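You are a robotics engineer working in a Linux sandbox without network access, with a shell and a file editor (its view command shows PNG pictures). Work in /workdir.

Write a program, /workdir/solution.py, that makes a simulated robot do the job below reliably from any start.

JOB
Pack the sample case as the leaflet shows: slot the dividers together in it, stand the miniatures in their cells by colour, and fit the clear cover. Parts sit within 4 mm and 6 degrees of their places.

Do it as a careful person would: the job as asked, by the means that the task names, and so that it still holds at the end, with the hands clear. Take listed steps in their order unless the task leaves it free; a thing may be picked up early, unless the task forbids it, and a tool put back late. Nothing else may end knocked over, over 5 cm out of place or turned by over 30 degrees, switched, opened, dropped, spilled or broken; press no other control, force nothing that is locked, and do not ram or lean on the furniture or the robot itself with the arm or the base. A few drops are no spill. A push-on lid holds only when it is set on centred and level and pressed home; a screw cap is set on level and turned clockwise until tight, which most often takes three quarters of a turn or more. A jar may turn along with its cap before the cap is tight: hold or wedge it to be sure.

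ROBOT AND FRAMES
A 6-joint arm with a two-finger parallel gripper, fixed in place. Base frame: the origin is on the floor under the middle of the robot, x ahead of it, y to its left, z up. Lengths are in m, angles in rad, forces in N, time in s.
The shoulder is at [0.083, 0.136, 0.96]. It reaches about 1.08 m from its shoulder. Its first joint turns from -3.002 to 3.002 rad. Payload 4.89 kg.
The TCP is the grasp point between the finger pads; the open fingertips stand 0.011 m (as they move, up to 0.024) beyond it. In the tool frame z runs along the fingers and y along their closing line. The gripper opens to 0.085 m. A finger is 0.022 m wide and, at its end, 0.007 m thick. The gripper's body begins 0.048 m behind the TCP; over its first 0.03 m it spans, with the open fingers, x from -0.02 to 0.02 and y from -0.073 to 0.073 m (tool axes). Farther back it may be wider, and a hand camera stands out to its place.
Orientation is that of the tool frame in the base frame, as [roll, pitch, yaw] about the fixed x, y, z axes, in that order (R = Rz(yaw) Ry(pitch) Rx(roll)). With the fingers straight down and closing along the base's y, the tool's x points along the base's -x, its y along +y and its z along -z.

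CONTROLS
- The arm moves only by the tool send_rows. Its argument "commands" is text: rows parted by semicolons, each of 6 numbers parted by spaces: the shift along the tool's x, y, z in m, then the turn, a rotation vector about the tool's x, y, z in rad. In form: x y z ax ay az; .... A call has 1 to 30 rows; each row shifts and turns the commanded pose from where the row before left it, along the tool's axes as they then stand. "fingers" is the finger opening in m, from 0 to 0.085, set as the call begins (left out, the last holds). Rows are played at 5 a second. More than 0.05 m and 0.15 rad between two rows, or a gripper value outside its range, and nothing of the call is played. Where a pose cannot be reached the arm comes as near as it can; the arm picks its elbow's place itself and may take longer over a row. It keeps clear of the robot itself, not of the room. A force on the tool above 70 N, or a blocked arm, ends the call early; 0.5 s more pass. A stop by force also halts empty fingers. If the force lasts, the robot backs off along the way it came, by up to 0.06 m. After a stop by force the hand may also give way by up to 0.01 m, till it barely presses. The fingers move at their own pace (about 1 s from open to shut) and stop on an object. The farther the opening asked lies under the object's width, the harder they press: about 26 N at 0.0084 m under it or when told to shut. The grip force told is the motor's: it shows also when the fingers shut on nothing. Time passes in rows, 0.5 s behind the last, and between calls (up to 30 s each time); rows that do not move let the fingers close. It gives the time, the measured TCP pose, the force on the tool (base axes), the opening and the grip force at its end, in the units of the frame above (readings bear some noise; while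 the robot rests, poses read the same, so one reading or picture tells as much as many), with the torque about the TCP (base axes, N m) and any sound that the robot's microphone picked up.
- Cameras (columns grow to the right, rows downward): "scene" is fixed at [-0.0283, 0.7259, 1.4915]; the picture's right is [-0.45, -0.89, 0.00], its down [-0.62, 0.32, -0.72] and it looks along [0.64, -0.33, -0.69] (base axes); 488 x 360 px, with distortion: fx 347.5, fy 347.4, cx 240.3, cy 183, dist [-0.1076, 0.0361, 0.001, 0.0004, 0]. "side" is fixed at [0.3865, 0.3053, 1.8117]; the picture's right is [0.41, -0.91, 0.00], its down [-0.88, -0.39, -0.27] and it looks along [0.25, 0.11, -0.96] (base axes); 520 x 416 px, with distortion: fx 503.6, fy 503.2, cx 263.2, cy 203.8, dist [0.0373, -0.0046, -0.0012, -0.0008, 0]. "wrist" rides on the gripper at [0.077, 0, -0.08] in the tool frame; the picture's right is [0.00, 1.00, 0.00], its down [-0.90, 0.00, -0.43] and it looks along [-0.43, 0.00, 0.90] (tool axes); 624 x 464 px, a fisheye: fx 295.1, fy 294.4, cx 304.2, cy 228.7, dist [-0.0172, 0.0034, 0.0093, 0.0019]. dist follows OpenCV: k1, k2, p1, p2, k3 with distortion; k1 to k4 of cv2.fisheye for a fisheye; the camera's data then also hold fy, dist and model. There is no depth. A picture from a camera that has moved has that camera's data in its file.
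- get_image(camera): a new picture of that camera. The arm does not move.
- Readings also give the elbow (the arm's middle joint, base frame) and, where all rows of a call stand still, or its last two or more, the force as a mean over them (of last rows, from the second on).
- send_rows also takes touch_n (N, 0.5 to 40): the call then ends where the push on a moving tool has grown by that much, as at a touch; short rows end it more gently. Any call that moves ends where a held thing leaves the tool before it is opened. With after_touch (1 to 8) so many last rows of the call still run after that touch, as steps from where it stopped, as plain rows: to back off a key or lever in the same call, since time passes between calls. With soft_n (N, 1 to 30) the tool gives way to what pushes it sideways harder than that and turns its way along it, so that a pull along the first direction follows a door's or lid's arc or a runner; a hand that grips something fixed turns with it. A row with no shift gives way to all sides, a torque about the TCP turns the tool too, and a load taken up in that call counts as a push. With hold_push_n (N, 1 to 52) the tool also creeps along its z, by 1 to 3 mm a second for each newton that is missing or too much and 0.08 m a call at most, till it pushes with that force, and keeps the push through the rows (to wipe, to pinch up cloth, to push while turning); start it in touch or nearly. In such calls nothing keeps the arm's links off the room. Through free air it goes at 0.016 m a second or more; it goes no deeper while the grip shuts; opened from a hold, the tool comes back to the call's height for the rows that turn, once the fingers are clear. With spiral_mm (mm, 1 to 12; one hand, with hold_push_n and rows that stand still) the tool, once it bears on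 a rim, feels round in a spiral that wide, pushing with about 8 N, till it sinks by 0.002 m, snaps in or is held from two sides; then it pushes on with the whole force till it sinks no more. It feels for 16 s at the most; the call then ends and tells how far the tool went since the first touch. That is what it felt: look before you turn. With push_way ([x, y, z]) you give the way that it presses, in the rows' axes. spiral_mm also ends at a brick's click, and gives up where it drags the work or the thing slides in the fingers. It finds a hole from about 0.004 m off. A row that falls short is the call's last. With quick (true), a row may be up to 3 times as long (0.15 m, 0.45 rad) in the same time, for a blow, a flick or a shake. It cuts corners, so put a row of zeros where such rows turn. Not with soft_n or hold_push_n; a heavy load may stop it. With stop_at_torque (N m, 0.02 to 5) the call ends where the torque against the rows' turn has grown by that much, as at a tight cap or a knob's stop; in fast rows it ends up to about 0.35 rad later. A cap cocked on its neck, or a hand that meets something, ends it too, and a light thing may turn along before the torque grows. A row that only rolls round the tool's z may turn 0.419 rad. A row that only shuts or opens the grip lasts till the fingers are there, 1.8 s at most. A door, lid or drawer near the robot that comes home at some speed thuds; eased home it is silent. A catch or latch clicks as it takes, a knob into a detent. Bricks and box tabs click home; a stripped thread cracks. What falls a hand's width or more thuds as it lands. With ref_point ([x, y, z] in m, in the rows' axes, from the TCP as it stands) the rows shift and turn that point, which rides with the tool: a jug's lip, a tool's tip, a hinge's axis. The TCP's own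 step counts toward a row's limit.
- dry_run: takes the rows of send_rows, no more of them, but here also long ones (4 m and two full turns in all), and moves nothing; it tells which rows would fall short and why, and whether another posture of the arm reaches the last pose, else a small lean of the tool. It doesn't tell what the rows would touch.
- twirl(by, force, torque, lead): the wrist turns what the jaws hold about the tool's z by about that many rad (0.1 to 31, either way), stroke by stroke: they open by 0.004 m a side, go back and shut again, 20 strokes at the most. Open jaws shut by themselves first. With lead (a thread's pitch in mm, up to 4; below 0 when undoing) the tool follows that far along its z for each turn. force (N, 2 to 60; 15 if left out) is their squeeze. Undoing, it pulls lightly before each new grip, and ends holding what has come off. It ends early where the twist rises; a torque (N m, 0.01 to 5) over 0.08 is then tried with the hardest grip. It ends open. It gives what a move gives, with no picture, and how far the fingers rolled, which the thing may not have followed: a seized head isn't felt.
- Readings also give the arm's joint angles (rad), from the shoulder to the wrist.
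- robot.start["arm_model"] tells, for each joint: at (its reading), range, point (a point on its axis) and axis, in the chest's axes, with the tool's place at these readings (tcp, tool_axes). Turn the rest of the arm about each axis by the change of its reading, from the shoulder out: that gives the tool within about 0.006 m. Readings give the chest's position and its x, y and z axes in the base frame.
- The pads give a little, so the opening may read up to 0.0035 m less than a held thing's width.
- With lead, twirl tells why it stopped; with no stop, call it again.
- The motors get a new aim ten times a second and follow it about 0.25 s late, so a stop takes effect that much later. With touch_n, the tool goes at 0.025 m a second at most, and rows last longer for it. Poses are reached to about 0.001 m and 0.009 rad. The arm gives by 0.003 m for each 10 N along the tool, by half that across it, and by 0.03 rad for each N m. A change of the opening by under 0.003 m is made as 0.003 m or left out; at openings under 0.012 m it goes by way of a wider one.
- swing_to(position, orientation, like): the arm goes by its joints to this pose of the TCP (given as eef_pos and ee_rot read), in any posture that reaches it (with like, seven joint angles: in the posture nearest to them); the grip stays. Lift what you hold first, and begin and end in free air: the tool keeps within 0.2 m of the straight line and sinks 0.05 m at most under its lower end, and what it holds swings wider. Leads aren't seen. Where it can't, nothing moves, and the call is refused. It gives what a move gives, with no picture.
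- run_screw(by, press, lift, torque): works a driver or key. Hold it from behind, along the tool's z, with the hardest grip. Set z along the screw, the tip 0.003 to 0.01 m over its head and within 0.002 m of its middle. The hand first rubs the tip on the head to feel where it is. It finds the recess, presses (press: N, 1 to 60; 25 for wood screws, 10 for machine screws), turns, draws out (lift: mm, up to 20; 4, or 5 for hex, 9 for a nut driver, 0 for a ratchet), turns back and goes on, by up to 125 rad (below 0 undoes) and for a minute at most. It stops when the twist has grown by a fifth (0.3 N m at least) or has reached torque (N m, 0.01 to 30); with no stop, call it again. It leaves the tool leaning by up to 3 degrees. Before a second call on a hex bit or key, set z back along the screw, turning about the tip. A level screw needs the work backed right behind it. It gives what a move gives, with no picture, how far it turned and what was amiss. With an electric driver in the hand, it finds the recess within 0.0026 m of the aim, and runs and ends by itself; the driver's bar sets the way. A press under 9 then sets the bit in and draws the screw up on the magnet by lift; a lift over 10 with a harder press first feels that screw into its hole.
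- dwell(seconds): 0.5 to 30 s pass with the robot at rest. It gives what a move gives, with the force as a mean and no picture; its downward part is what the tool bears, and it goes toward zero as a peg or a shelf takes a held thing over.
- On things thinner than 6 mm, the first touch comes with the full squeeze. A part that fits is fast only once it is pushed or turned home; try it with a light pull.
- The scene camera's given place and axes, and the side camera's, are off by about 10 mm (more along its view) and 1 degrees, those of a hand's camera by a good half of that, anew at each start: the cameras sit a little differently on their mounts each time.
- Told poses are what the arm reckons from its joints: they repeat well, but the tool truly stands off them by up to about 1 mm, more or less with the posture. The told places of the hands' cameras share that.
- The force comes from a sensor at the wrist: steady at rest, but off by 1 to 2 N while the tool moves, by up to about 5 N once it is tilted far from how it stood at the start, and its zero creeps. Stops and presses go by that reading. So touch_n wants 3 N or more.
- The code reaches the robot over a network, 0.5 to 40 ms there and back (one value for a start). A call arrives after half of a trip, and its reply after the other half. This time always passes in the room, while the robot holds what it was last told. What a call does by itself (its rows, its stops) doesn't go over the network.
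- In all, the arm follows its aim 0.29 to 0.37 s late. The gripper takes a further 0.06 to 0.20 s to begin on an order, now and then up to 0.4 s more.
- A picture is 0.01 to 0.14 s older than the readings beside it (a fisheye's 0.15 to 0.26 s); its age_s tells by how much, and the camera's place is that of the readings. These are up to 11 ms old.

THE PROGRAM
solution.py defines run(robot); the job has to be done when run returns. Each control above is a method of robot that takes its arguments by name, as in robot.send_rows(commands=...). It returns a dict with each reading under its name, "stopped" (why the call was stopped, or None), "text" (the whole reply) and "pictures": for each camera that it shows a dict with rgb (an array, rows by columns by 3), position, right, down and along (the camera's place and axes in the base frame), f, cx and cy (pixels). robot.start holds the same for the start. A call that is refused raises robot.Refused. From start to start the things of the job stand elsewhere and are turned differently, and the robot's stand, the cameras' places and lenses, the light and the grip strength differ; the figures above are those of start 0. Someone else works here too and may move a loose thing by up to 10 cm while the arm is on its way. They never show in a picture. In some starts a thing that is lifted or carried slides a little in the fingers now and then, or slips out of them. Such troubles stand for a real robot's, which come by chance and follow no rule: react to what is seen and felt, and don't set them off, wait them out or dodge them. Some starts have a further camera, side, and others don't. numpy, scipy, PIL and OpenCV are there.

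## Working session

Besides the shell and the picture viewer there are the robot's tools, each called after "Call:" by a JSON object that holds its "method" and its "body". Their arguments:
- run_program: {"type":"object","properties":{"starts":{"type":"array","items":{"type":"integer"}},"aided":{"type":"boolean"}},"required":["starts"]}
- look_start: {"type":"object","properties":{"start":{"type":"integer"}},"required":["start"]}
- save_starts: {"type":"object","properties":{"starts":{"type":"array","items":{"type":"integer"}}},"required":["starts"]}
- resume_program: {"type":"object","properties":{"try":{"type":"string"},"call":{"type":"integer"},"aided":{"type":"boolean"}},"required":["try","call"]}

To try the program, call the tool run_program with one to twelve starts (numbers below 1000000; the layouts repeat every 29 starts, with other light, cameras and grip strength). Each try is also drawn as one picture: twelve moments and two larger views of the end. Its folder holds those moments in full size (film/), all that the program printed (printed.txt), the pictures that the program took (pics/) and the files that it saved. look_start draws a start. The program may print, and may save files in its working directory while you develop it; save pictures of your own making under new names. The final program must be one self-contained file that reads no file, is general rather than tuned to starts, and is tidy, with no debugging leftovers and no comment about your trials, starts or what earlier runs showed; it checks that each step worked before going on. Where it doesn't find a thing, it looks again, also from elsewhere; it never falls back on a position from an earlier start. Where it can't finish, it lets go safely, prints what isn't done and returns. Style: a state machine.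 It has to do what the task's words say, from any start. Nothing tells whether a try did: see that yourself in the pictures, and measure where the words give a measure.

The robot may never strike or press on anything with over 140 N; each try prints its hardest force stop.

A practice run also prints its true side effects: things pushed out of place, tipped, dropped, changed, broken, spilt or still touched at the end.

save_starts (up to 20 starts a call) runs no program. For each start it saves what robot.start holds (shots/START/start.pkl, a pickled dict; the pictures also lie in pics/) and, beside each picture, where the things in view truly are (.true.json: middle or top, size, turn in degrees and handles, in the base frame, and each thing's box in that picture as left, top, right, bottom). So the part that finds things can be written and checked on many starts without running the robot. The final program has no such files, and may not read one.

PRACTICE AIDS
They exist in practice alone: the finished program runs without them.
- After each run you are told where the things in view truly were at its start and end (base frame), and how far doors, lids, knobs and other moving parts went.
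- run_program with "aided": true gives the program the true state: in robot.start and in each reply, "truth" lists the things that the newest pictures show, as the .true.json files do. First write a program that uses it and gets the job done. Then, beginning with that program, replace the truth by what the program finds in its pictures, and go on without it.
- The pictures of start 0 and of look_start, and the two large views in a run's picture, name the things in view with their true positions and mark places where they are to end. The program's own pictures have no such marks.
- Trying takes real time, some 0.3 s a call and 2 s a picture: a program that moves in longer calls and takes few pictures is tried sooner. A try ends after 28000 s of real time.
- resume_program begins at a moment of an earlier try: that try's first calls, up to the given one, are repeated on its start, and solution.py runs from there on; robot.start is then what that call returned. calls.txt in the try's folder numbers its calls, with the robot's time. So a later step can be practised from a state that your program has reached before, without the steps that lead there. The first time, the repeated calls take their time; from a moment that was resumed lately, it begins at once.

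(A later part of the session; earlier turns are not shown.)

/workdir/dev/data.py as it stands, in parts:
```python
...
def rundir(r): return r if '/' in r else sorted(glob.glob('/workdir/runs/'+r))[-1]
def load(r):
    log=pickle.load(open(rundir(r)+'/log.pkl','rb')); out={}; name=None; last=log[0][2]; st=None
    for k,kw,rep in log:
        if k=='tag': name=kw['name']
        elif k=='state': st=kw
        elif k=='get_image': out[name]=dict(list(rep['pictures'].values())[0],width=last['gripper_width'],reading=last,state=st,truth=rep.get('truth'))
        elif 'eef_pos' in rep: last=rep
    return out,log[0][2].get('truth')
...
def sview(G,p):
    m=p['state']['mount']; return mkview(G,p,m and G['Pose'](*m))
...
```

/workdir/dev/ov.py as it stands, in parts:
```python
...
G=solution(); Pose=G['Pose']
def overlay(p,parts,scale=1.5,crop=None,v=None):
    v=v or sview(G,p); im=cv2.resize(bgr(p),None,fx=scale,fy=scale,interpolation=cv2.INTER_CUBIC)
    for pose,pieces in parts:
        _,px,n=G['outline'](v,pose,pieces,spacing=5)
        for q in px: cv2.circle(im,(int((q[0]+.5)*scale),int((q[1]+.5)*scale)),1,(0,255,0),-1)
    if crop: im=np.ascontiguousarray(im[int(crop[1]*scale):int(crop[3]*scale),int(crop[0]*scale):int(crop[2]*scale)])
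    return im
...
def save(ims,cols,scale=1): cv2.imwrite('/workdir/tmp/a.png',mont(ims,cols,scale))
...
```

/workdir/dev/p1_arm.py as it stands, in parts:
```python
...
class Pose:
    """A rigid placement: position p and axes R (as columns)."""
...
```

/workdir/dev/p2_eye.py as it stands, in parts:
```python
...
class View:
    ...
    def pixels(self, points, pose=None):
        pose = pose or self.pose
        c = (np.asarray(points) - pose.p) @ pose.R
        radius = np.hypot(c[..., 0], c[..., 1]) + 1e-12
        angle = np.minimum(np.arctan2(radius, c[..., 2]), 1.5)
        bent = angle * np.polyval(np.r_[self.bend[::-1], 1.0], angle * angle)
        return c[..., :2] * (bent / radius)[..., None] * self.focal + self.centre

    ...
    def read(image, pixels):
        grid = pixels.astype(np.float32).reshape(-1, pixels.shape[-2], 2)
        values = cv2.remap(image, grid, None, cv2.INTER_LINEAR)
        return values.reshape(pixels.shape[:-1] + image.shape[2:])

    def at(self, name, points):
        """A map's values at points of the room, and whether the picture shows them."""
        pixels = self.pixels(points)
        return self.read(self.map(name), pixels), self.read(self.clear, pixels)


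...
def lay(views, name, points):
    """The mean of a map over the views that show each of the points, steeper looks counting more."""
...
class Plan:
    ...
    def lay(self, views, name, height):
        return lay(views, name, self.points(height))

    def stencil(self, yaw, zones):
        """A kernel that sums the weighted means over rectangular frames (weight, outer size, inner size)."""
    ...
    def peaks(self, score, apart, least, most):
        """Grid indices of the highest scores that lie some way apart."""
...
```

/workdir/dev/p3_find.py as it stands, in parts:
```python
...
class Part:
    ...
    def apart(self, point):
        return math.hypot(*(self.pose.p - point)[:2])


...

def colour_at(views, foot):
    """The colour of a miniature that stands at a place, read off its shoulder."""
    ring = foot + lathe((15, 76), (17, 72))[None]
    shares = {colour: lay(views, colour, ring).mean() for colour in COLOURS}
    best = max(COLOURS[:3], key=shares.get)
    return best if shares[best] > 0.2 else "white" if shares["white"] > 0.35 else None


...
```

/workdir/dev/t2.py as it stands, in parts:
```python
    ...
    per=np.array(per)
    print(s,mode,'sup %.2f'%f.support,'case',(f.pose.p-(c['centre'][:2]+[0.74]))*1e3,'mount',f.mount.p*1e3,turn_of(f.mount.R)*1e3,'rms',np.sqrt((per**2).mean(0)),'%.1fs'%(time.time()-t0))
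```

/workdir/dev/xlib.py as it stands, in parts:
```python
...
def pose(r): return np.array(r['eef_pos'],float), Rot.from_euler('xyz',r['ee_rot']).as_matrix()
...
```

```bash
cd /workdir/dev; cat p5_job.py
```

```text
# ---------------------------------------------------------------- the job

# The leaflet's steps in their order: what goes in, and where in the case.
STEPS = ([("long", Pose([0, row * CELL, FLOOR])) for row in (-0.5, 0.5)]
         + [("short", Pose.level([column * CELL, 0, FLOOR], math.pi / 2)) for column in (0, -1, 1)]
         + [(colour, Pose([(column - 1.5) * CELL, row * CELL, FLOOR]))
            for column, colour in enumerate(COLOURS) for row in (-1, 0, 1)]
         + [("cover", Pose([0, 0, LEDGE]))])
NAMES = {"long": "long divider", "short": "short divider", "cover": "cover",
         **{colour: colour + " miniature" for colour in COLOURS}}

CASE_INSIDE = np.array([173, 128.5]) * MM
TABLE_HEIGHT = 0.74
WORK_RADIUS = 0.6
CARRY_HEIGHT = 0.12


class GiveUp(Exception):
    pass


class Packer:
    """The state machine: each state is a method that returns the next state."""

    def __init__(self, robot):
        self.robot, self.arm = robot, Arm(robot)
        scene = robot.start["pictures"]["scene"]
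        eye, along = np.array(scene["position"]), np.array(scene["along"])
        self.middle = eye + along * (TABLE_HEIGHT - eye[2]) / along[2]
        self.mount = self.case = self.slots = None
        self.overview, self.loose, self.done = [], [], set()
        self.step = self.part = self.grasp = self.hold = self.seat = None
        self.tries = collections.Counter()

    def work(self):
        state = self.survey
        try:
            while state:
                state = state()
        except (GiveUp, self.robot.Refused) as trouble:
            print("Cannot finish:", trouble)
        self.withdraw()
        missing = [NAMES[kind] for step, (kind, _) in enumerate(STEPS) if step not in self.done]
        print("Not in place: " + ", ".join(missing) if missing else "The case is packed and covered.")

    # ------------------------------------------------------------ helpers

    @property
    def table(self):
        return self.middle[2]

    @property
    def place(self):
        return self.case.pose @ STEPS[self.step][1]

    def packed(self):
        return [Part(STEPS[step][0], self.case.pose @ STEPS[step][1]) for step in self.done]

    def others(self):
        return [part for part in [self.case] + self.packed() + self.loose if part is not self.part]

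    def attempt(self, what, most):
        """Counts the goes at something within the present step; returns how many came before."""
        self.tries[self.step, what] += 1
        if self.tries[self.step, what] > most:
            raise GiveUp("too many tries to " + what)
        return self.tries[self.step, what] - 1

    def holding(self):
        return -3.5 * MM < self.arm.width - THICKNESS[self.part.kind] < 3 * MM and self.arm.width > 1.5 * MM

    def hanging(self, hand):
        """How far the lowest point of the hand, or of what it holds, lies under the TCP."""
        solids = Part(self.part.kind, hand @ self.hold).solids() if self.hold else []
        return max([0.03] + [hand.p[2] - solid[:, 2].min() for solid in solids])

    def travel(self, goal, **options):
        """Up, across and down, well above the things and keeping to the near side of the table."""
        ends = [pose.at_height(max(pose.p[2], self.table + CARRY_HEIGHT + self.hanging(pose)))
                for pose in (self.arm.aim, goal)]
        outward = [(pose.p - SHOULDER) * [1, 1, 0] for pose in ends]
        radii = [np.linalg.norm(way) for way in outward]
        far = int(radii[1] > radii[0])
        corner = ends[far].shifted(-unit(outward[far]) * max(0.0, abs(radii[1] - radii[0]) - 0.1))
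        return self.arm.move(ends[0], corner, ends[1], goal, rest=2, **options)

    def look(self):
        picture = self.robot.get_image(camera="wrist")["pictures"]["wrist"]
        return View(picture, self.arm.pose, self.arm.width, self.mount)

    def look_from(self, eye, facing, lean):
        axes = hand_axes(facing, lean)
        self.travel(Pose(eye - axes @ CAMERA_ON_HAND, axes), fingers=0.085)
        return self.look()

    def look_down_on(self, point, facing, height=0.25):
        return self.look_from(point * [1, 1, 0] - 0.03 * heading(facing) + (self.table + height) * UP, facing, -8 * DEG)

    def renew(self, kinds, parts):
        self.loose = [part for part in self.loose if part.kind not in kinds] + [part for part in parts if part]

    def in_case(self, point, margin=0.0):
        return bool((np.abs(self.case.pose.inverse()(point)[:2]) < CASE_INSIDE / 2 + margin).all())

    def notice_miniatures(self, views, centre, radius):
        """Brings the list of loose miniatures up to date for what the views show around a place."""
        def loose(part):
            return (all(part.apart(other.pose.p) > 0.02 for other in self.packed() if other.kind in COLOURS)
                    and all(part.apart(other.pose.p) > 0.07 for other in self.loose if other.kind == "cover"))

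        def unseen(part):
            return (all(part.apart(other.pose.p) > 0.03 for other in seen)
                    and (part.apart(centre) > radius - 0.01 or shown(views, part.pose(CAP)).min() < 1))

        seen = []
        for inside in (False, True):
            level = Pose(centre).at_height(self.table + inside * FLOOR).p
            seen += [part for part in find_miniatures(views, level, radius)
                     if self.in_case(part.pose.p, 0.01) == inside and loose(part)]
        self.renew(COLOURS, seen + [part for part in self.loose if part.kind in COLOURS and unseen(part)])

    def notice_case(self, views, carried=()):
        """Brings the case's pose up to date by its outline and what is in it; False if the views don't show it."""
        inside = [STEPS[step] for step in self.done]
        caps = [spot(CAP_FACE) for kind, spot in inside if kind in COLOURS]
        edges = [spot(box(DIVIDERS[kind] / MM - 8, 3, (43.99, 44))) for kind, spot in inside if kind in DIVIDERS]
        looks = LOOKS["case"] + [Look(edges, "pale")] * bool(edges) if len(caps) < 12 else [Look(caps, "yellow", 0.03)]
        around = list(carried) + [solid for part in self.loose if part.kind in COLOURS for solid in part.solids()]

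        def fitted(pose, reaches):
            within = [(pose @ spot)(piece) for kind, spot in inside if kind in COLOURS for piece in (SHOULDERS, CAP)]
            return fit(views, pose, looks, (0.01, 0.01, 0, 0, 0, 0.05), reaches, around + within * (len(caps) < 12))

        def merit(found):
            return found.support * (found.spread[:2].max() < MM) - 0.03 * (self.case.apart(found.pose.p) > 2 * MM)

        options = [fitted(self.case.pose, reaches) for reaches in ((4, 3, 2), (10, 6, 3, 2))]
        if max(map(merit, options)) < (0.7 if len(caps) < 12 else 0.5):
            for guess in guess_cases(views, self.case.pose.p, 0.15):
                guess = min(turned_alike("case", guess), key=lambda pose: abs(wrap(pose.yaw - self.case.pose.yaw)))
                options.append(fitted(fitted(guess, (14, 8, 4)).pose, (4, 3, 2)))
        best = max(options, key=merit)
        if merit(best) < (0.55 if len(caps) < 12 else 0.4):
            return False
        self.case = Part("case", best.pose)
        return True

    def ease_down(self, hand, newtons=5.0):
        """Lowers the hand until it bears on something; returns how far above the given pose that is."""
        if not self.arm.feel(hand.raised(3 * MM), newtons):
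            self.arm.feel(hand.raised(-4 * MM), newtons, step=1.5 * MM)
        return self.arm.pose.p[2] - hand.p[2]

    def settle(self, seat, shifts, slack):
        """Lets the held part down at each of some shifts (mm) from a seat; returns the pose in which it went down."""
        for along, aside in shifts:
            pose = seat @ Pose([along * MM, aside * MM, 0])
            hand = pose @ self.hold.inverse()
            self.arm.move(hand.at_height(self.arm.aim.p[2]))
            if self.holding() and self.ease_down(hand, 6.0) < slack and self.holding():
                return pose
            self.arm.move(self.arm.aim.raised(2.5 * MM))
        return None

    def let_go(self):
        self.arm.fingers(OPENING[self.part.kind])
        self.hold = None
        self.arm.move(self.arm.aim.raised(0.05), step=0.025, rest=2)

    def withdraw(self):
        if self.hold and self.holding():
            self.put_back()
        outward = bearing(self.middle - SHOULDER)
        self.travel(Pose(SHOULDER + 0.45 * heading(outward) + 0.12 * UP, hand_axes(outward)))

    # ------------------------------------------------------------ finding the things

    def survey(self):
        """Sweeps the camera over the table in a zigzag, each time along another one."""
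        number = self.attempt("find everything", 4)
        outward, radius = bearing(self.middle - SHOULDER), math.hypot(*(self.middle - SHOULDER)[:2])
        stations = [(0.0, -0.08, -12)] if number == 0 and not self.mount else [
            (0.2 * k + 0.04 * number, *((-0.17, -12) if (k + number) % 2 else (-0.03, -6))) for k in range(-3, 4)]
        self.overview = [self.look_from(SHOULDER * [1, 1, 0] + (radius + further) * heading(outward + swing)
                                        + (self.table + 0.43) * UP, outward + swing, lean * DEG)
                         for swing, further, lean in stations]
        return self.take_stock if self.mount else self.calibrate

    def calibrate(self):
        """Looks at the case from five sides, which tells both its pose and the camera's seat on the hand."""
        for guess in guess_cases(self.overview, self.middle, WORK_RADIUS)[:2]:
            outward = bearing(guess.p - SHOULDER)
            ahead = outward + wrap(guess.yaw - outward, math.pi / 2)
            views = [self.look_from(guess.p - back * heading(ahead + swing * DEG) + height * UP,
                                    ahead + swing * DEG, lean * DEG)
                     for swing, lean, back, height in ((90, 0, 0.04, 0.235), (0, 0, 0.04, 0.235), (0, 30, 0.16, 0.2),
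                                                       (0, -20, -0.04, 0.255), (-90, 0, 0.04, 0.235))]
            found = fit(views, guess, LOOKS["case"], (1, 1, 0.002, 0, 0, 1), (24, 14, 8, 4, 2, 2),
                        mount=camera_on_hand())
            if found.support > 0.7:
                self.mount, self.middle[2] = found.mount, found.pose.p[2]
                self.case = Part("case", min(turned_alike("case", found.pose),
                                             key=lambda pose: pose.R[:, 0] @ heading(outward + math.pi / 2)))
                break
        return self.survey

    def take_stock(self):
        """Finds the case and all the parts that are still to go in."""
        if not self.notice_case(steepest(self.overview, self.case.pose.p, 3)):
            return self.survey
        self.renew(["cover"], [find_cover(self.overview, self.middle, WORK_RADIUS)])
        self.renew(COLOURS, [])
        self.notice_miniatures(self.overview, self.middle, WORK_RADIUS)
        if any(kind in DIVIDERS for step, (kind, _) in enumerate(STEPS) if step not in self.done):
            return self.read_rack if self.slots else self.find_rack
        return self.inspect

    def find_rack(self):
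        """Finds the rack's slots."""
        for rack in guess_racks(self.overview, self.middle, WORK_RADIUS, self.case.pose):
            self.slots = find_slots([self.look_down_on(rack.p, bearing(rack.p - SHOULDER))], rack)
            if self.slots:
                return self.read_rack
        return self.survey

    def read_rack(self):
        """Looks along the rack's slots for the dividers that stand in them."""
        slot = self.slots[(2, 1, 3, 0, 4)[self.attempt("read the rack", 5)]]
        grasp, _ = best_grasp(Part("short", slot), self.case.pose.raised(FLOOR), Roofs([], self.table))
        self.travel(grasp.hand.raised(0.09), fingers=0.085)
        views = [self.look()]
        self.renew(DIVIDERS, [find_divider(views, slot) for slot in self.slots])
        return self.choose

    # ------------------------------------------------------------ fetching a part

    def choose(self):
        """Takes up the leaflet's next step, with the nearest part that suits it."""
        self.step = min(set(range(len(STEPS))) - self.done, default=None)
        if self.step is None:
            return None
        suitable = [part for part in self.loose if part.kind == STEPS[self.step][0]]
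        if not suitable:
            return self.survey
        self.part = min(suitable, key=lambda part: part.apart(self.place.p))
        return self.approach

    def approach(self):
        """Hovers over the part and looks whether it and its neighbours are still where they were seen."""
        self.attempt("reach the " + NAMES[self.part.kind], 10)
        kind, expected = self.part.kind, self.part.pose
        grasp, _ = best_grasp(self.part, self.place, Roofs(self.others(), self.table))
        self.travel(grasp.hand.raised(0.05), fingers=OPENING[kind])
        views = [self.look()]
        if kind not in COLOURS:
            self.loose.remove(self.part)
            self.renew([], [find_cover(views, expected.p, 0.12) if kind == "cover" else find_divider(views, expected)])
        self.notice_miniatures(views, expected.p, 0.14)
        there = [part for part in self.loose if part.kind == kind and part.apart(expected.p) < 0.01]
        if not there:
            return self.choose
        self.part = there[0]
        self.grasp, _ = best_grasp(self.part, self.place, Roofs(self.others(), self.table))
        return self.take

    def take(self):
        """Comes down around the part, shuts the fingers and lifts it clear."""
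        hand = self.grasp.hand
        self.arm.move(hand.raised(0.05), hand.raised(0.035))
        if self.arm.feel(hand):
            self.arm.move(hand.raised(0.05))
            return self.approach
        self.arm.fingers(0.0)
        if not self.holding():
            self.let_go()
            return self.approach
        self.loose.remove(self.part)
        slip = (self.arm.pose.inverse() @ hand @ self.grasp.hold).p - self.grasp.hold.p
        self.hold = self.grasp.hold.shifted(slip * [1, 0, 1])
        self.arm.move(self.arm.aim.raised(0.02), step=0.01)
        return self.carry

    def carry(self):
        """Brings the part over its place and looks at the case and at how the part sits in the fingers."""
        self.attempt("bring the " + NAMES[self.part.kind] + " to the case", 24)
        kind, expected = self.part.kind, self.place
        self.seat, _ = best_seat(kind, expected, self.hold, Roofs(self.others(), self.table))
        over = self.seat.at_height(self.table + (LIP + 0.018 if kind in DIVIDERS else CARRY_HEIGHT)) @ self.hold.inverse()
        if kind in DIVIDERS:
            over = over.shifted(6 * MM * heading(bearing(-over.R[:, 0])))
        arrived = self.holding() and self.travel(over)
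        if not self.holding():
            return self.recover
        if not arrived:
            return self.carry
        view = self.look()
        carried = Part(kind, self.arm.pose @ self.hold)
        if not self.notice_case([view], [carried.pose(piece) for piece in LOOKS[kind][0].pieces]
                                if kind == "cover" else carried.solids()):
            return self.put_back
        if kind in DIVIDERS:
            between_pads = self.grasp.hold.shifted((self.hold.p - self.grasp.hold.p) * [1, 0, 1])
            self.hold = self.arm.pose.inverse() @ find_held_divider(view, Part(kind, self.arm.pose @ between_pads))
        if kind == "cover":
            found = fit([view], carried.pose, LOOKS[kind], (0.005, 0.002, 0.005, 0.02, 0.05, 0.02), (12, 8, 4, 2, 2))
            self.hold = self.arm.pose.inverse() @ found.pose
        if self.case.apart(self.case.pose.p + self.place.p - expected.p) > 0.01 or carried.apart(
                self.arm.pose(self.hold.p)) > 4 * MM:
            return self.carry
        self.seat = self.place @ expected.inverse() @ self.seat
        if self.attempt("put the " + NAMES[kind] + " in", 12) % 4 == 3:
            return self.put_back
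        return self.slot_in if kind in DIVIDERS else self.fit_cover if kind == "cover" else self.stand_in

    def put_back(self):
        """Sets the part down where it was taken from, to be gripped afresh."""
        self.travel(self.part.pose.raised(0.03) @ self.hold.inverse())
        if not self.settle(self.part.pose, [(0, aside) for aside in (0, 1, -1, 2, -2)], 0.012):
            return self.carry
        self.let_go()
        return self.survey

    def recover(self):
        """After the part has left the fingers, everything is looked for anew."""
        self.hold = None
        return self.survey

    # ------------------------------------------------------------ putting it in

    def slot_in(self):
        """Dips one end of the divider into the case, feels for the wall with it, levels it and lets it down."""
        half, inverse = DIVIDERS[self.part.kind] / 2, self.hold.inverse()
        end = 1 if (self.attempt("slot the divider in", 12) + self.step) % 2 else -1

        def tipped(out, lead, trail):
            corner = Pose([end * (half + out * MM), 0, LIP - FLOOR + lead * MM],
                          turn([0, end * (trail - lead) * MM / (2 * half), 0]))
            return self.seat @ corner @ Pose([-end * half, 0, 0]) @ inverse

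        def resisted(hand, way, newtons):
            return self.arm.feel(hand, step=2.5 * MM, rest=3) or (self.arm.force - free) @ way > newtons

        self.arm.move(tipped(-4.5, 8, 22), rest=3)
        free = self.arm.force
        if resisted(tipped(-4.5, -4, 10), UP, 1.5):
            return self.square_up
        free = self.arm.force
        wall = next((out for out in range(-2, 6) if resisted(tipped(out, -4, 10), -end * self.seat.R[:, 0], 1.0)), None)
        if wall is None or self.arm.feel(tipped(wall + 0.5, -4, -3), step=1.5 * MM) or resisted(tipped(wall, -5, -5), UP, 1.8):
            return self.square_up
        seat = self.settle(self.seat, [(end * (wall + along), aside) for along, aside in (
            (0, 0), (-1, 0), (1, 0), (0, 1), (0, -1))], 0.012)
        if not seat:
            return self.square_up
        self.case.pose = self.case.pose.shifted(seat.p - self.seat.p)
        self.let_go()
        return self.press_divider

    def square_up(self):
        """Sets the divider's lower edge on the case's rim, which levels it and tells how low it hangs."""
        self.arm.move(self.arm.aim.raised(0.01), step=0.005)
        above = self.seat.at_height(self.table + LIP + 0.025) @ self.hold.inverse()
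        self.arm.move(self.arm.aim.at_height(above.p[2]), step=0.02)
        if not self.holding():
            return self.recover
        own = self.case.pose.inverse() @ self.seat
        wall = np.array([0, 66.6] if self.part.kind == "long" else [88.7, 0]) * MM
        hand = min((self.case.pose @ Pose([*(side * wall), LIP], own.R) @ self.hold.inverse() for side in (-1, 1)),
                   key=lambda pose: posture(pose)[0])
        self.arm.move(hand.raised(0.025))
        high = self.ease_down(hand, 10.0)
        self.arm.move(hand.raised(0.025))
        if abs(high) > 2 * MM:
            self.hold = self.hold @ Pose(-max(high, -3 * MM) * UP)
        return self.carry

    def press_divider(self):
        """Presses across the divider's top edge with shut fingers, which also tells whether it is right down."""
        top = self.place([CELL / 2 if self.part.kind == "long" else 0, 0, DIVIDER_HEIGHT])
        hand = min((pinch(top, self.place.yaw + side * math.pi / 2, 0.0, 0.0) for side in (-1, 1)),
                   key=lambda pose: abs(posture(pose)[2]))
        self.arm.move(hand.raised(0.06), hand.raised(0.035), fingers=0.0)
        high = self.ease_down(hand, 8.0)
        self.arm.move(hand.raised(0.05))
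        if abs(high) < 2.5 * MM:
            self.done.add(self.step)
            return self.choose
        if high < 0:
            return self.survey
        self.part = Part(self.part.kind, self.place.raised(high))
        self.loose.append(self.part)
        return self.approach

    def stand_in(self):
        """Lets the miniature down into its cell."""
        if not self.settle(self.seat, [(0, 0)], 0.02):
            return self.carry
        self.let_go()
        return self.check_miniature

    def check_miniature(self):
        views = [self.look()]
        self.notice_case(views, [self.place(SHOULDERS), self.place(CAP)])
        there = find_miniatures(views, self.place.p, 0.025)
        if there and there[0].kind == self.part.kind and there[0].apart(self.place.p) < 2.8 * MM:
            self.done.add(self.step)
            return self.choose
        return self.inspect

    def inspect(self):
        """Looks into the case from above and notes which cells are rightly filled."""
        facing = bearing(self.case.pose.p - SHOULDER) + 20 * DEG * (self.attempt("inspect the case", 8) % 3 - 1)
        views = [self.look_down_on(self.case.pose.p, facing + side * 45 * DEG, 0.28) for side in (-1, 1)]
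        if not self.notice_case(views):
            return self.survey
        for part in find_miniatures(views, self.case.pose.raised(FLOOR).p, 0.1):
            for step, (kind, spot) in enumerate(STEPS):
                gap = part.apart(self.case.pose(spot.p))
                if kind == part.kind and gap < 3.2 * MM:
                    self.done.add(step)
                elif kind in COLOURS and gap < 0.02:
                    self.done.discard(step)
        self.notice_miniatures(views, self.case.pose.p, 0.12)
        return self.choose

    def fit_cover(self):
        """Lets the cover down over the case's lip and presses it home."""
        hand = self.seat @ self.hold.inverse()
        self.arm.move(hand.at_height(self.arm.aim.p[2]))
        high = self.ease_down(hand)
        self.arm.play([self.arm.aim] * 8, hold_push_n=20.0)
        self.arm.move(hand.raised(0.001), step=0.003)
        self.let_go()
        return self.check_cover

    def check_cover(self):
        views = [self.look()]
        found = fit(views, self.place, LOOKS["cover"], (0.005, 0.005, 0.005, 0.03, 0.03, 0.03), (8, 4, 2, 2))
        self.done.add(self.step)
        return self.choose


def run(robot):
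    Packer(robot).work()
```

```bash
cd /workdir/dev; cat devtail.py; cat data.py; cat n.sh; cat ov.py; cat t22.py; ls /workdir /workdir/tries 2>/dev/null | head -50
```

```text
# ======== development only
import pickle, time, traceback
np.set_printoptions(suppress=True,linewidth=200,precision=2)
_notes=open('notes.txt','a')
def note(*a): print(*a,file=_notes,flush=True)
class Recorder:
    def __init__(s, robot):
        s._r = robot; s.start = robot.start; s.Refused = robot.Refused; s.log = [('start', {}, robot.start)]; s.n = 0; s.state=''; s.pics=0
    def __getattr__(s, name):
        f = getattr(s._r, name)
        def call(**kw):
            if name=='get_image': s.pics+=1; s.tag('%d'%s.pics); note('  PIC',s.pics)
            r = f(**kw); s.n += 1; s.log.append((name, kw, r))
            if 'eef_pos' in r:
                snd=[l for l in r['text'].split('\n') if any(w in l.lower() for w in ('sound','heard','click','thud'))]
                note('  #%d'%s.n,'t%.0f'%r['clock'],kw.get('commands','').count(';')+1,{k:v for k,v in kw.items() if k!='commands'} or '',np.round(np.array(r['eef_pos'])*1e3,1),'F',np.array(r.get('mean force',r['ft_force'])),'w%.1f'%(r['gripper_width']*1e3),(r['stopped'] or '')[:70],*snd)
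            return r
        return call
    def tag(s, name, **kw): s.log.append(('tag', dict(kw, name=name), None))
    def dump(s): pickle.dump(s.log, open('log.pkl', 'wb'))
_fit=fit
def fit(views,pose,looks,*a,**k):
    r=_fit(views,pose,looks,*a,**k); name=[n for n,l in LOOKS.items() if l is looks]; d=pose.to(r.pose)*1e3
    if name!=['red']: note('    fit',name and name[0],'%.2f'%r.support,r.spots,np.round(d,1),'sp',np.round(r.spread[:2]*1e3,2))
    return r
def _wrap(name):
    f=getattr(Packer,name)
    def g(s,*a,**k):
        r=f(s,*a,**k); note('    %s ->'%name,'%.1f mm'%(r*1e3) if isinstance(r,float) else r); return r
    setattr(Packer,name,g)
for _n in ('ease_down',): _wrap(_n)
_fm=find_miniatures
def find_miniatures(views,centre,radius):
    r=_fm(views,centre,radius); note('    minis',[(p.kind[0],tuple(np.round((p.pose.p-centre)[:2]*1e3,1).tolist())) for p in sorted(r,key=lambda p:p.apart(centre))[:3]],len(r)); return r
_seq=[]
def _state(name):
    f=getattr(Packer,name)
    def g(s):
        note('STATE',name,s.step,s.part and s.part.kind); _seq.append((name,s.step))
        P=lambda p:p and (p.p,p.R)
        s.robot.log.append(('state',dict(name=name,step=s.step,hold=P(s.hold),mount=P(s.mount),case=s.case and P(s.case.pose),seat=P(s.seat),table=s.table,kind=s.part and s.part.kind,done=set(s.done),loose=[(p.kind,P(p.pose)) for p in s.loose]),None))
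        return f(s)
    setattr(Packer,name,g)
_src=[n for n,f in vars(Packer).items() if callable(f) and f.__code__.co_argcount==1 and n not in ('work','packed','others','holding','look','let_go','withdraw') and f.__name__!='g']
for _n in _src: _state(_n)
def run(robot):
    robot=Recorder(robot); t=time.time()
    try: Packer(robot).work()
    except Exception: note(traceback.format_exc()); print(traceback.format_exc()[-600:])
    finally: robot.dump()
    c=collections.Counter(_seq); print('calls',robot.n,'pics',robot.pics,'real %.0f'%(time.time()-t),'repeats',{'%s%s'%k:v for k,v in c.items() if v>1})
import pickle,glob,numpy as np,cv2
from mont import mont
def rundir(r): return r if '/' in r else sorted(glob.glob('/workdir/runs/'+r))[-1]
def load(r):
    log=pickle.load(open(rundir(r)+'/log.pkl','rb')); out={}; name=None; last=log[0][2]; st=None
    for k,kw,rep in log:
        if k=='tag': name=kw['name']
        elif k=='state': st=kw
        elif k=='get_image': out[name]=dict(list(rep['pictures'].values())[0],width=last['gripper_width'],reading=last,state=st,truth=rep.get('truth'))
        elif 'eef_pos' in rep: last=rep
    return out,log[0][2].get('truth')
SET=[2,6,10,15,18,19,24,7]
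def bgr(p): return np.ascontiguousarray(p['rgb'][...,::-1])
def mkview(G,p,mount=None):
    r=p['reading']; return G['View'](p,G['Pose'](r['eef_pos'],G['Rotation'].from_euler('xyz',r['ee_rot']).as_matrix()),p['width'],mount)
np.set_printoptions(suppress=True,linewidth=200,precision=2)
def mount_of(G,s):
    m=pickle.load(open('/workdir/dev/mounts.pkl','rb'))[s]; return G['Pose'](m[0],m[1]),m[2]
def ortho(v,o,a,b,w,h,res,name=None,gain=150,grid=0.01):
    W,H=int(w/res),int(h/res); x,y=np.meshgrid((np.arange(W)-W/2+.5)*res,(np.arange(H)-H/2+.5)*res)
    px=v.pixels(np.array(o)+x[...,None]*a+y[...,None]*b)
    im=v.read(v.rgb,px) if name is None else np.dstack([v.read(v.map(name),px)]*3)
    im=np.clip(im*gain,0,255).astype(np.uint8)[...,::-1].copy()
    for k in range(-30,31):
        u=int(round(W/2+k*grid/res-.5)); t=int(round(H/2+k*grid/res-.5))
        for yy in (0,H//2,H-8): cv2.line(im,(u,yy),(u,yy+(6 if k else 14)),(0,255,255),1)
        for xx in (0,W//2,W-8): cv2.line(im,(xx,t),(xx+(6 if k else 14),t),(0,255,255),1)
    return im

def solution():
    G={}; exec(''.join(open('/workdir/dev/'+f).read() for f in ('p1_arm.py','p2_eye.py','p3_find.py','p3b_fallen.py','p4_plan.py','p5_job.py')),G); return G
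def sview(G,p):
    m=p['state']['mount']; return mkview(G,p,m and G['Pose'](*m))
def show(run,keys,cols=2,scale=1.0,crop=None):
    P,_=load(run); ims=[bgr(P[str(k)]) for k in keys]
    if crop: ims=[np.ascontiguousarray(i[crop[1]:crop[3],crop[0]:crop[2]]) for i in ims]
    cv2.imwrite('/workdir/tmp/a.png',mont(ims,cols,scale,list(keys)))
#!/bin/sh
# usage: n.sh run 'start pattern' count [occurrence]
awk -v p="$2" -v n="$3" -v o="${4:-1}" '$0~p && !f {k++; if(k==o) f=1} f && c<n {print; c++}' /workdir/runs/$1/notes.txt | sed -e 's/stopped in row \([0-9]*\): the force on the tool changed.*/TOUCH r\1/' -e "s/{'touch_n': \([0-9.]*\)}/t\1/" -e 's/  */ /g' | cut -c1-150
from data import *
G=solution(); Pose=G['Pose']
def overlay(p,parts,scale=1.5,crop=None,v=None):
    v=v or sview(G,p); im=cv2.resize(bgr(p),None,fx=scale,fy=scale,interpolation=cv2.INTER_CUBIC)
    for pose,pieces in parts:
        _,px,n=G['outline'](v,pose,pieces,spacing=5)
        for q in px: cv2.circle(im,(int((q[0]+.5)*scale),int((q[1]+.5)*scale)),1,(0,255,0),-1)
    if crop: im=np.ascontiguousarray(im[int(crop[1]*scale):int(crop[3]*scale),int(crop[0]*scale):int(crop[2]*scale)])
    return im
def pics(run,state,step=None):
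    P,_=load(run); return [dict(p,k=k) for k,p in P.items() if p['state']['name']==state and (step is None or p['state']['step']==step)]
def truecase(p):
    o=[o for o in p['truth'] if o['name']=='sample case'][0]; return Pose.level([*o['centre'][:2],0.74],o['yaw']*np.pi/180)
def save(ims,cols,scale=1): cv2.imwrite('/workdir/tmp/a.png',mont(ims,cols,scale))
def edges(p,v,pose,look,scale=2,reach=4,crop=None,gain=1.6):
    im=cv2.resize(np.clip((bgr(p)/255.)**0.7*255*1.0,0,255).astype(np.uint8),None,fx=scale,fy=scale,interpolation=cv2.INTER_CUBIC)
    _,px,n=G['outline'](v,pose,look.pieces,spacing=4)
    off,found=G['find_edges'](v,look.contrast,px,n,reach,look.least)
    for q,m,o,f in zip(px,n,off,found):
        c=(0,0,255) if not f else (0,255,0) if abs(o)<1 else (0,255,255); a=q+(o*m if f else 0)
        cv2.circle(im,(int((a[0]+.5)*scale),int((a[1]+.5)*scale)),1,c,-1)
    if crop is None:
        lo=np.maximum(px.min(0)-15,0).astype(int); hi=(px.max(0)+15).astype(int); crop=(*lo,*hi)
    return np.ascontiguousarray(im[int(crop[1]*scale):int(crop[3]*scale),int(crop[0]*scale):int(crop[2]*scale)])
from ov import *
import time
Part=G['Part']; STEPS=G['STEPS']
def test(r,keys,radius=0.55,centre=None):
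    P,t=load(r); V=[sview(G,P[str(k)]) for k in keys]; st=P[str(keys[0])]['state']; C=Pose(*st['case'])
    packed=[Part(STEPS[s][0],C@STEPS[s][1]) for s in st['done']]
    roofs=G['Roofs']([Part('case',C)]+packed,st['table']); t0=time.time()
    caps=G['find_caps'](V,C.p if centre is None else np.array(centre),radius); t1=time.time()
    T={tuple(o['centre']):o for k in keys for o in P[str(k)]['truth'] if 'mini' in o['name']}
    for c in caps:
        if any(np.linalg.norm(p.pose([0,0,.089])-c)<0.017 for p in packed if p.kind in G['COLOURS']): print('  packed',np.round(c*1e3)); continue
        f,sc=G['find_fallen_miniature'](G['steepest'](V,c,4),c,roofs); m=f.pose([0,0,.049])
        o=min(T.values(),key=lambda o:np.linalg.norm(o['centre']-m))
        print('  ',np.round(c*1e3),f.kind,'%.2f'%sc,'tilt %.0f'%np.degrees(np.arccos(f.pose.R[2,2])),o['name'][:5],o['tilt'],np.round((m-o['centre'])*1e3))
    print(r,'caps %.1f s, all %.1f s'%(t1-t0,time.time()-t0))
if __name__=='__main__':
    test('012_start14',range(44,51)); test('012_start14',(51,52),0.15)
/workdir:
dev
pics
runs
shots
solution.py
start0
tmp
```

View /workdir/start0/pics/000_scene.png

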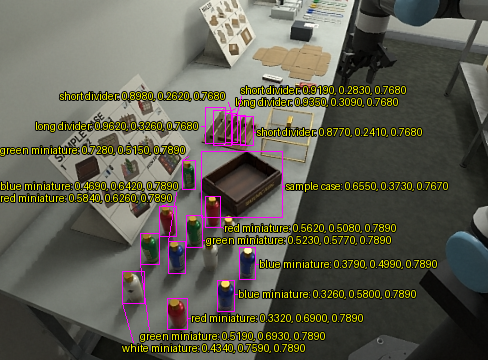

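```bash
cd /workdir/runs; ls; du -sh .; df -h /workdir | tail -1; cd ../dev; cat slides.py; cat t19.py; grep -c . ../runs/012_start14/notes.txt; grep -n "STATE" ../runs/012_start8/notes.txt | awk '{printf "%s:%s ", $2,$3}' | cut -c1-3000
```

```text
002_start1
004_start0
005_start0
006_start10
006_start15
006_start18
006_start19
006_start2
006_start24
006_start6
006_start7
007_start12
007_start22
008_start15
008_start22
009_start15
009_start2
009_start22
009_start6
010_start15
010_start2
010_start22
010_start6
011_start0
011_start1
011_start10
011_start11
011_start3
011_start4
011_start5
011_start7
011_start8
011_start9
012_start0
012_start11
012_start13
012_start14
012_start16
012_start17
012_start20
012_start21
012_start3
012_start5
012_start7
012_start8
2.8G	.
/dev/vda        252G  4.3G   77G   6% /
import sys,glob
from data import *
G=solution(); Pose=G['Pose']
for run in sys.argv[1:]:
  for r in sorted(glob.glob('/workdir/runs/'+run)):
    P,t=load(r); out=[]
    for k,p in P.items():
        st=p['state']
        if st['name']!='carry' or not p['truth']: continue
        v=sview(G,p); kind=st['kind']; exp=v.hand@Pose(*st['hold']); mid=exp([0,0,0.022 if kind in('long','short') else 0.049])
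        o=min(p['truth'],key=lambda o:np.linalg.norm(np.array(o['centre'])-mid))
        d=(np.array(o['centre'])-mid)@v.hand.R*1e3
        if np.linalg.norm(d)<30: out.append('%s:%s%d(%.0f %.0f %.0f t%d)'%(k,kind[0],st['step'],*d,o['tilt']))
    print(r[-11:],' '.join(out))
from ov import *
import sys,re
# bottles: slide at the carry picture against the height at touchdown
for r in sorted(sum([glob.glob('/workdir/runs/'+a) for a in sys.argv[1:]],[])):
    P,t=load(r); N=open(r+'/notes.txt').read(); out=[]
    for k,p in P.items():
        st=p['state']
        if st['name']!='carry' or not p['truth'] or st['kind']=='cover': continue
        v=sview(G,p); kind=st['kind']; exp=v.hand@Pose(*st['hold']); mid=exp([0,0,0.022 if kind in('long','short') else 0.049])
        o=min(p['truth'],key=lambda o:np.linalg.norm(np.array(o['centre'])-mid)); d=(mid-o['centre'])[2]*1e3
        if np.linalg.norm(np.array(o['centre'])-mid)>0.035: d=np.nan
        after=N[N.index('  PIC %s\n'%k):]; after=after[:after.index('PIC',8)] if 'PIC' in after[8:] else after
        m=re.search(r'ease_down -> (\S+)',after); e=float(m.group(1)) if m else np.nan
        if d>2.5 or e>2.5: out.append('%s%d(%.0f,%.0f)'%(kind[0],st['step'],d,e))
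    print(r[-11:],*out[:8])
737
survey:None calibrate:None survey:None take_stock:None find_rack:None read_rack:None choose:None approach:0 take:0 carry:0 slot_in:0 press_divider:0 choose:0 approach:1 take:1 carry:1 slot_in:1 square_up:1 carry:1 slot_in:1 press_divider:1 choose:1 approach:2 take:2 carry:2 slot_in:2 press_divider:2 choose:2 approach:3 take:3 carry:3 slot_in:3 press_divider:3 choose:3 approach:4 take:4 carry:4 slot_in:4 press_divider:4 choose:4 approach:5 take:5 carry:5 stand_in:5 check_miniature:5 choose:5 approach:6 take:6 carry:6 stand_in:6 check_miniature:6 choose:6 survey:7 take_stock:7 inspect:7 choose:7 approach:7 take:7 carry:7 stand_in:7 check_miniature:7 choose:7 approach:8 take:8 carry:8 stand_in:8 check_miniature:8 choose:8 approach:9 take:9 carry:9 stand_in:9 check_miniature:9 choose:9 survey:10 take_stock:10 inspect:10 choose:10 survey:10 take_stock:10 inspect:10 choose:10 approach:10 take:10 carry:10 stand_in:10 check_miniature:10 choose:10 approach:11 take:11 carry:11 stand_in:11 check_miniature:11 choose:11 approach:12 take:12 carry:12 stand_in:12 check_miniature:12 choose:12 approach:13 take:13 carry:13 stand_in:13 check_miniature:13 choose:13 approach:14 take:14 carry:14 stand_in:14 check_miniature:14 choose:14 approach:15 take:15 carry:15 stand_in:15 check_miniature:15 choose:15 approach:16 take:16 carry:16 stand_in:16 check_miniature:16 choose:16 approach:17 take:17 carry:17 fit_cover:17 check_cover:17 choose:17 
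```

```bash
cd /workdir/dev; cat > t23.py <<'EOF'
from ov import *
import sys
def check(r):
    P,t=load(r); groups=[]; last=None
    for k,p in P.items():
        if p['state']['name']=='survey' and p['state']['mount']:
            if last is not p['state']: groups.append([])
            groups[-1].append(dict(p,k=k)); last=p['state']
    for g in groups:
        V=[sview(G,p) for p in g]; st=g[0]['state']; T={}
        for p in g:
            for o in p['truth'] or []:
                if 'mini' in o['name']: T[tuple(np.round(o['centre'],2))]=o
        sc=pickle.load(open(rundir(r)+'/log.pkl','rb'))[0][2]['pictures']['scene']; e,a=np.array(sc['position']),np.array(sc['along']); mid=e+a*(0.74-e[2])/a[2]; mid[2]=st['table']
        F=G['find_miniatures'](V,mid,0.6); out=[]
        for o in T.values():
            if o['centre'][2]>0.793: continue
            f=min(F,key=lambda f:f.apart(np.array(o['centre']))); d=f.apart(np.array(o['centre']))
            if d>0.005 or f.kind not in o['name']: out.append((o['name'][:5],o['centre'],f.kind,round(d*1e3),'r %.2f'%np.hypot(*(np.array(o['centre'])-G['SHOULDER'])[:2])))
        print(r,g[0]['k'],len(F),out)
if __name__=='__main__':
  for r in sorted(glob.glob('/workdir/runs/012_*')): check(r)
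EOF
python3 t23.py
```

```text
/workdir/runs/012_start0 7 12 []
/workdir/runs/012_start11 7 12 []
/workdir/runs/012_start13 7 12 []
/workdir/runs/012_start14 7 11 [('white', [0.414, 0.781, 0.789], 'red', 147, 'r 0.86')]
/workdir/runs/012_start14 44 10 []
/workdir/runs/012_start16 7 11 [('blue ', [0.627, 0.822, 0.789], 'blue', 8, 'r 1.00'), ('white', [0.476, 0.862, 0.789], 'red', 86, 'r 0.96')]
/workdir/runs/012_start16 14 11 [('blue ', [0.627, 0.822, 0.789], 'green', 85, 'r 1.00'), ('green', [0.599, 0.747, 0.789], 'green', 6, 'r 0.92')]
/workdir/runs/012_start16 28 12 [('blue ', [0.627, 0.822, 0.789], 'blue', 7, 'r 1.00')]
/workdir/runs/012_start17 24 10 [('green', [0.46, 0.456, 0.789], 'white', 144, 'r 0.61'), ('white', [0.474, 0.92, 0.789], 'blue', 69, 'r 1.01')]
/workdir/runs/012_start17 42 11 [('blue ', [0.517, 0.869, 0.789], 'white', 61, 'r 0.98'), ('white', [0.474, 0.92, 0.789], 'white', 6, 'r 1.01')]
/workdir/runs/012_start17 67 11 [('blue ', [0.517, 0.869, 0.789], 'white', 63, 'r 0.98'), ('white', [0.474, 0.92, 0.789], 'white', 5, 'r 1.01')]
/workdir/runs/012_start17 76 12 []
/workdir/runs/012_start20 7 12 []
/workdir/runs/012_start21 7 11 []
/workdir/runs/012_start3 7 12 []
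/workdir/runs/012_start5 7 11 []
/workdir/runs/012_start5 62 12 []
/workdir/runs/012_start7 7 12 []
/workdir/runs/012_start8 7 11 [('red m', [0.577, 0.3, 0.789], 'white', 115, 'r 0.60')]
/workdir/runs/012_start8 33 11 [('blue ', [0.333, 0.427, 0.789], 'blue', 148, 'r 0.51')]
/workdir/runs/012_start8 51 10 [('blue ', [0.333, 0.427, 0.789], 'white', 164, 'r 0.51')]
/workdir/runs/012_start8 60 13 []
```

```bash
cd /workdir/dev; cat > t24.py <<'EOF'
from ov import *
import sys
UP=G['UP']
def dbg(r,k0,xy):
    P,t=load(r); g=[P[str(k)] for k in range(k0,k0+7)]; V=[sview(G,p) for p in g]; z=g[0]['state']['table']
    c=np.array([*xy,z]); plan=G['Plan'](c,0.03,0.002,0.03); gold=plan.lay(V,'gold',0.094)
    score=cv2.filter2D(gold,-1,plan.stencil(0,[(1,(14,14),None),(-1.5,(44,44),(32,32))]))
    ims=[]
    pk=plan.peaks(score,0.03,0.0,1); print(r,k0,'score %.2f'%score.max(),[(round((plan.x[i]-c[0])*1e3),round((plan.y[i]-c[1])*1e3)) for i in pk])
    near=G['steepest'](V,c+0.098*UP,2)
    for i in pk:
        f=G['fit'](near,Pose([plan.x[i],plan.y[i],z]),G['LOOKS']['red'],G['SLIDING'],(6,4,3,2)); print('  sup %.2f'%f.support,f.spots,np.round((f.pose.p-c)*1e3,1),G['colour_at'](near,f.pose.p),[round(float(np.degrees(np.arccos(G['unit'](v.pose.p-c-0.098*UP)[2])))) for v in near])
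    for v in near:
        p=g[V.index(v)]; q=v.pixels(c+0.098*UP).astype(int); im=cv2.copyMakeBorder(overlay(p,[(Pose(c),[G['CAP_FACE']])],4),160,160,160,160,0); ims.append(im[q[1]*4:q[1]*4+320,q[0]*4:q[0]*4+320])
    return ims
ims=dbg('012_start8',7,(0.577,0.3))+dbg('012_start8',33,(0.333,0.427))+dbg('012_start8',51,(0.333,0.427))+dbg('012_start14',7,(0.414,0.781))+dbg('012_start17',24,(0.46,0.456))+dbg('012_start17',24,(0.474,0.92))
save(ims,4,0.8)
EOF
python3 t24.py
```

```text
012_start8 7 score 0.74 [(0, 0)]
  sup 0.52 23 [-1.3 -1.5  0. ] red [13, 28]
012_start8 33 score 0.65 [(0, 0)]
  sup 0.86 22 [ 0.7 -0.3  0. ] blue [13, 33]
012_start8 51 score 0.65 [(0, 0)]
  sup 0.91 22 [ 0.9 -0.5  0. ] blue [13, 34]
012_start14 7 score 0.88 [(0, -2)]
  sup 0.00 8 [-1.   1.3  0. ] white [54, 36]
012_start17 24 score 0.72 [(0, 0)]
  sup 0.76 21 [-0.3 -1.3  0. ] green [16, 24]
012_start17 24 score 0.92 [(-2, -6)]
  sup 0.00 6 [-2. -6.  0.] white [46, 42]
```

View /workdir/tmp/a.png

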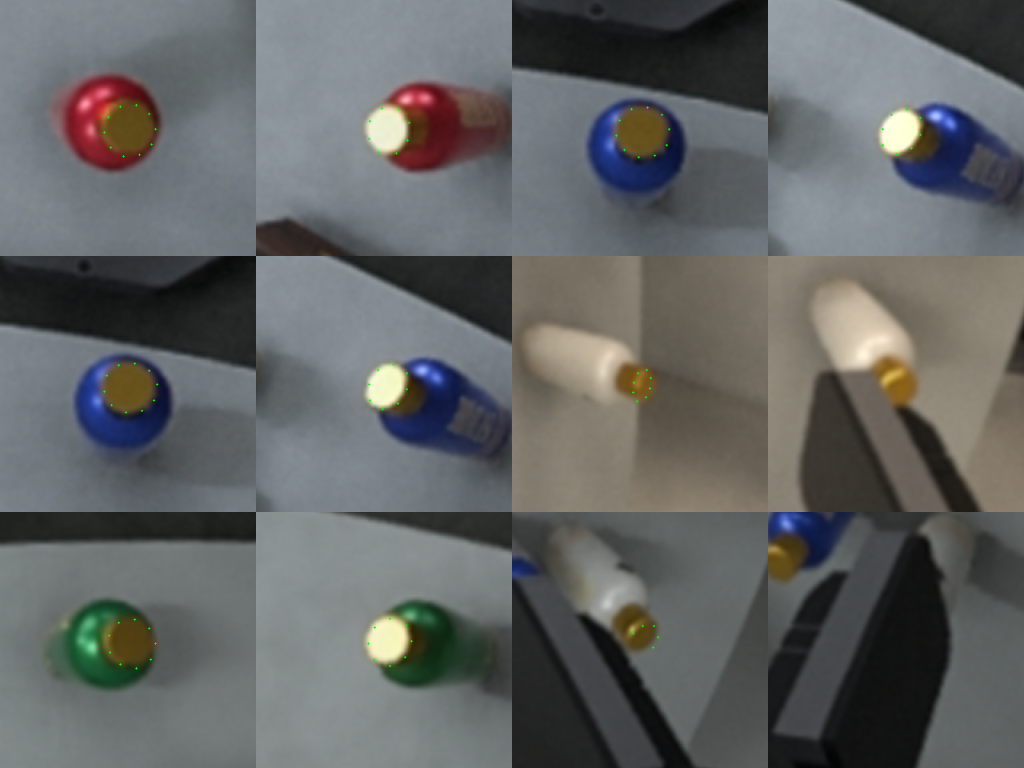

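```bash
cd /workdir/dev; cat > t25.py <<'EOF'
from ov import *
UP=G['UP']; rows=[]; W=[]
for r in sorted(glob.glob('/workdir/runs/012_*')):
    P,t=load(r)
    for k,p in P.items():
        if not p['state']['mount'] or not p['truth'] or p['state']['name'] not in('survey','approach','check_miniature','inspect'): continue
        v=sview(G,p); raw=p['rgb'].astype(np.float32)
        for o in p['truth']:
            if 'mini' not in o['name'] or o['tilt']>3: continue
            c=np.array(o['centre']); pts=c+0.048*UP+G['CAP_FACE'][None]*[.4,.4,0]; g,cl=v.at('gold',pts)
            if cl.min()<1: continue
            ang=np.degrees(np.arccos(G['unit'](v.pose.p-c-0.049*UP)[2]))
            if ang>50: continue
            px=v.pixels(pts); rows.append((int(r.split('start')[1]),int(k),ang,g.mean(),*v.read(raw,px).mean((0,1)),*v.read(v.rgb,px).mean((0,1)),p['state']['name']=='survey'))
            if 'white' in o['name']:
                px=v.pixels(c-0.049*UP+G['lathe']((14,77))[None]); W.append((int(r.split('start')[1]),*np.percentile(v.read(raw,px)[0],75,axis=0),*np.percentile(v.read(v.rgb,px)[0],75,axis=0)))
R=np.array(rows); W=np.array(W); print(len(R),(R[:,3]<0.3).mean())
B=R[(R[:,3]<0.4)&(R[:,8]>1.0)]; print(len(B)); print(B[np.random.default_rng(0).permutation(len(B))[:30]])
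print('dark',len(R[(R[:,3]<0.4)&(R[:,8]<=1.0)])); print(R[(R[:,3]<0.4)&(R[:,8]<=1.0)][:8])
for s in np.unique(W[:,0]): print(s,np.percentile(W[W[:,0]==s,1:],95,axis=0))
EOF
python3 t25.py
```

```text
1778 0.021934758155230598
43
[[  8.    64.    43.56   0.18 249.31 247.29 157.34   2.23   2.06   1.27   1.  ]
 [ 13.    13.    32.4    0.   215.61 212.14 129.37   2.25   2.19   1.47   1.  ]
 [  3.    43.    35.72   0.   254.58 254.54 246.6    1.59   1.54   1.5    0.  ]
 [  3.    44.    44.49   0.   250.28 252.79 185.96   1.81   1.77   1.31   0.  ]
 [  3.    43.    28.53   0.   254.67 254.8  252.48   1.59   1.54   1.54   0.  ]
 [ 13.    36.    34.43   0.14 228.67 221.78 128.41   1.95   1.88   1.2    0.  ]
 [  8.    57.    33.53   0.   244.37 247.75 200.59   2.14   2.05   1.59   1.  ]
 [  3.    34.    35.24   0.   254.65 254.79 246.68   1.59   1.54   1.5    0.  ]
 [  5.    66.    27.83   0.37 254.8  252.32 138.06   2.12   2.14   1.23   1.  ]
 [  3.    61.    16.21   0.01 254.76 254.66 186.2    1.57   1.52   1.12   0.  ]
 [ 13.    31.    30.59   0.   229.6  230.75 156.81   2.25   2.24   1.67   0.  ]
 [  8.    54.    30.61   0.13 248.42 249.39 163.68   2.16   2.04   1.29   1.  ]
 [  3.    40.    16.03   0.02 247.28 249.07 177.27   1.58   1.53   1.1    0.  ]
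 [  0.    49.    48.62   0.   224.26 221.41 167.3    2.06   1.96   1.58   0.  ]
 [ 16.    13.    48.66   0.33 143.62 123.09  80.65   1.31   1.12   0.8    1.  ]
 [ 17.    28.    24.4    0.   245.5  244.35 191.18   2.12   2.     1.58   1.  ]
 [  3.    58.    16.14   0.   249.47 252.14 194.07   1.57   1.54   1.19   0.  ]
 [  5.    67.    41.9    0.17 249.14 234.73 138.15   2.35   2.24   1.38   1.  ]
 [  3.    49.    15.73   0.   239.85 242.18 181.44   1.6    1.56   1.18   0.  ]
 [ 13.    63.    26.69   0.   220.91 222.06 165.18   1.94   1.93   1.57   0.  ]
 [  8.    36.    21.64   0.37 252.18 248.34 148.8    2.17   2.     1.16   1.  ]
 [  8.    64.    47.03   0.17 248.78 246.71 157.62   2.22   2.06   1.27   1.  ]
 [  3.    35.    26.65   0.09 239.56 239.74 161.14   1.84   1.79   1.2    0.  ]
 [  0.    46.    24.89   0.   223.74 221.09 184.01   1.73   1.67   1.47   0.  ]
 [  3.    52.    15.61   0.15 250.91 249.17 159.25   1.64   1.57   1.01   0.  ]
 [  3.    52.    35.65   0.   251.09 253.74 226.93   1.64   1.6    1.44   0.  ]
 [  8.    54.    27.64   0.   247.34 251.23 222.26   2.15   2.06   1.75   1.  ]
 [ 14.    49.    33.59   0.   254.94 254.76 169.08   1.68   1.77   1.32   1.  ]
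 [ 13.    45.    34.12   0.37 213.52 201.32 106.45   1.94   1.81   1.05   0.  ]
 [  8.    37.    39.27   0.   246.56 249.51 223.2    2.22   2.1    1.81   1.  ]]
dark 3
[[16.   30.   49.98  0.38 96.37 82.31 47.94  0.74  0.63  0.4   1.  ]
 [16.   30.   49.81  0.28 93.91 79.23 53.18  0.72  0.6   0.44  1.  ]
 [ 7.   30.   47.34  0.36 74.28 41.21  7.05  0.82  0.47  0.08  0.  ]]
0.0 [189.08 188.95 176.12   1.46   1.41   1.4 ]
3.0 [207.59 208.24 203.36   1.47   1.43   1.41]
5.0 [149.21 142.56 132.94   1.44   1.37   1.35]
7.0 [165.16 154.52 144.84   1.67   1.61   1.58]
8.0 [178.11 183.31 184.06   1.51   1.46   1.42]
11.0 [162.66 165.27 155.53   1.55   1.47   1.43]
13.0 [177.56 176.39 158.59   1.52   1.5    1.49]
14.0 [206.34 192.06 169.78   1.36   1.33   1.33]
16.0 [171.23 167.1  151.13   1.51   1.46   1.44]
17.0 [159.34 161.89 156.7    1.63   1.57   1.5 ]
20.0 [194.25 197.92 192.08   1.54   1.48   1.45]
21.0 [177.09 175.66 162.63   1.53   1.49   1.46]
```

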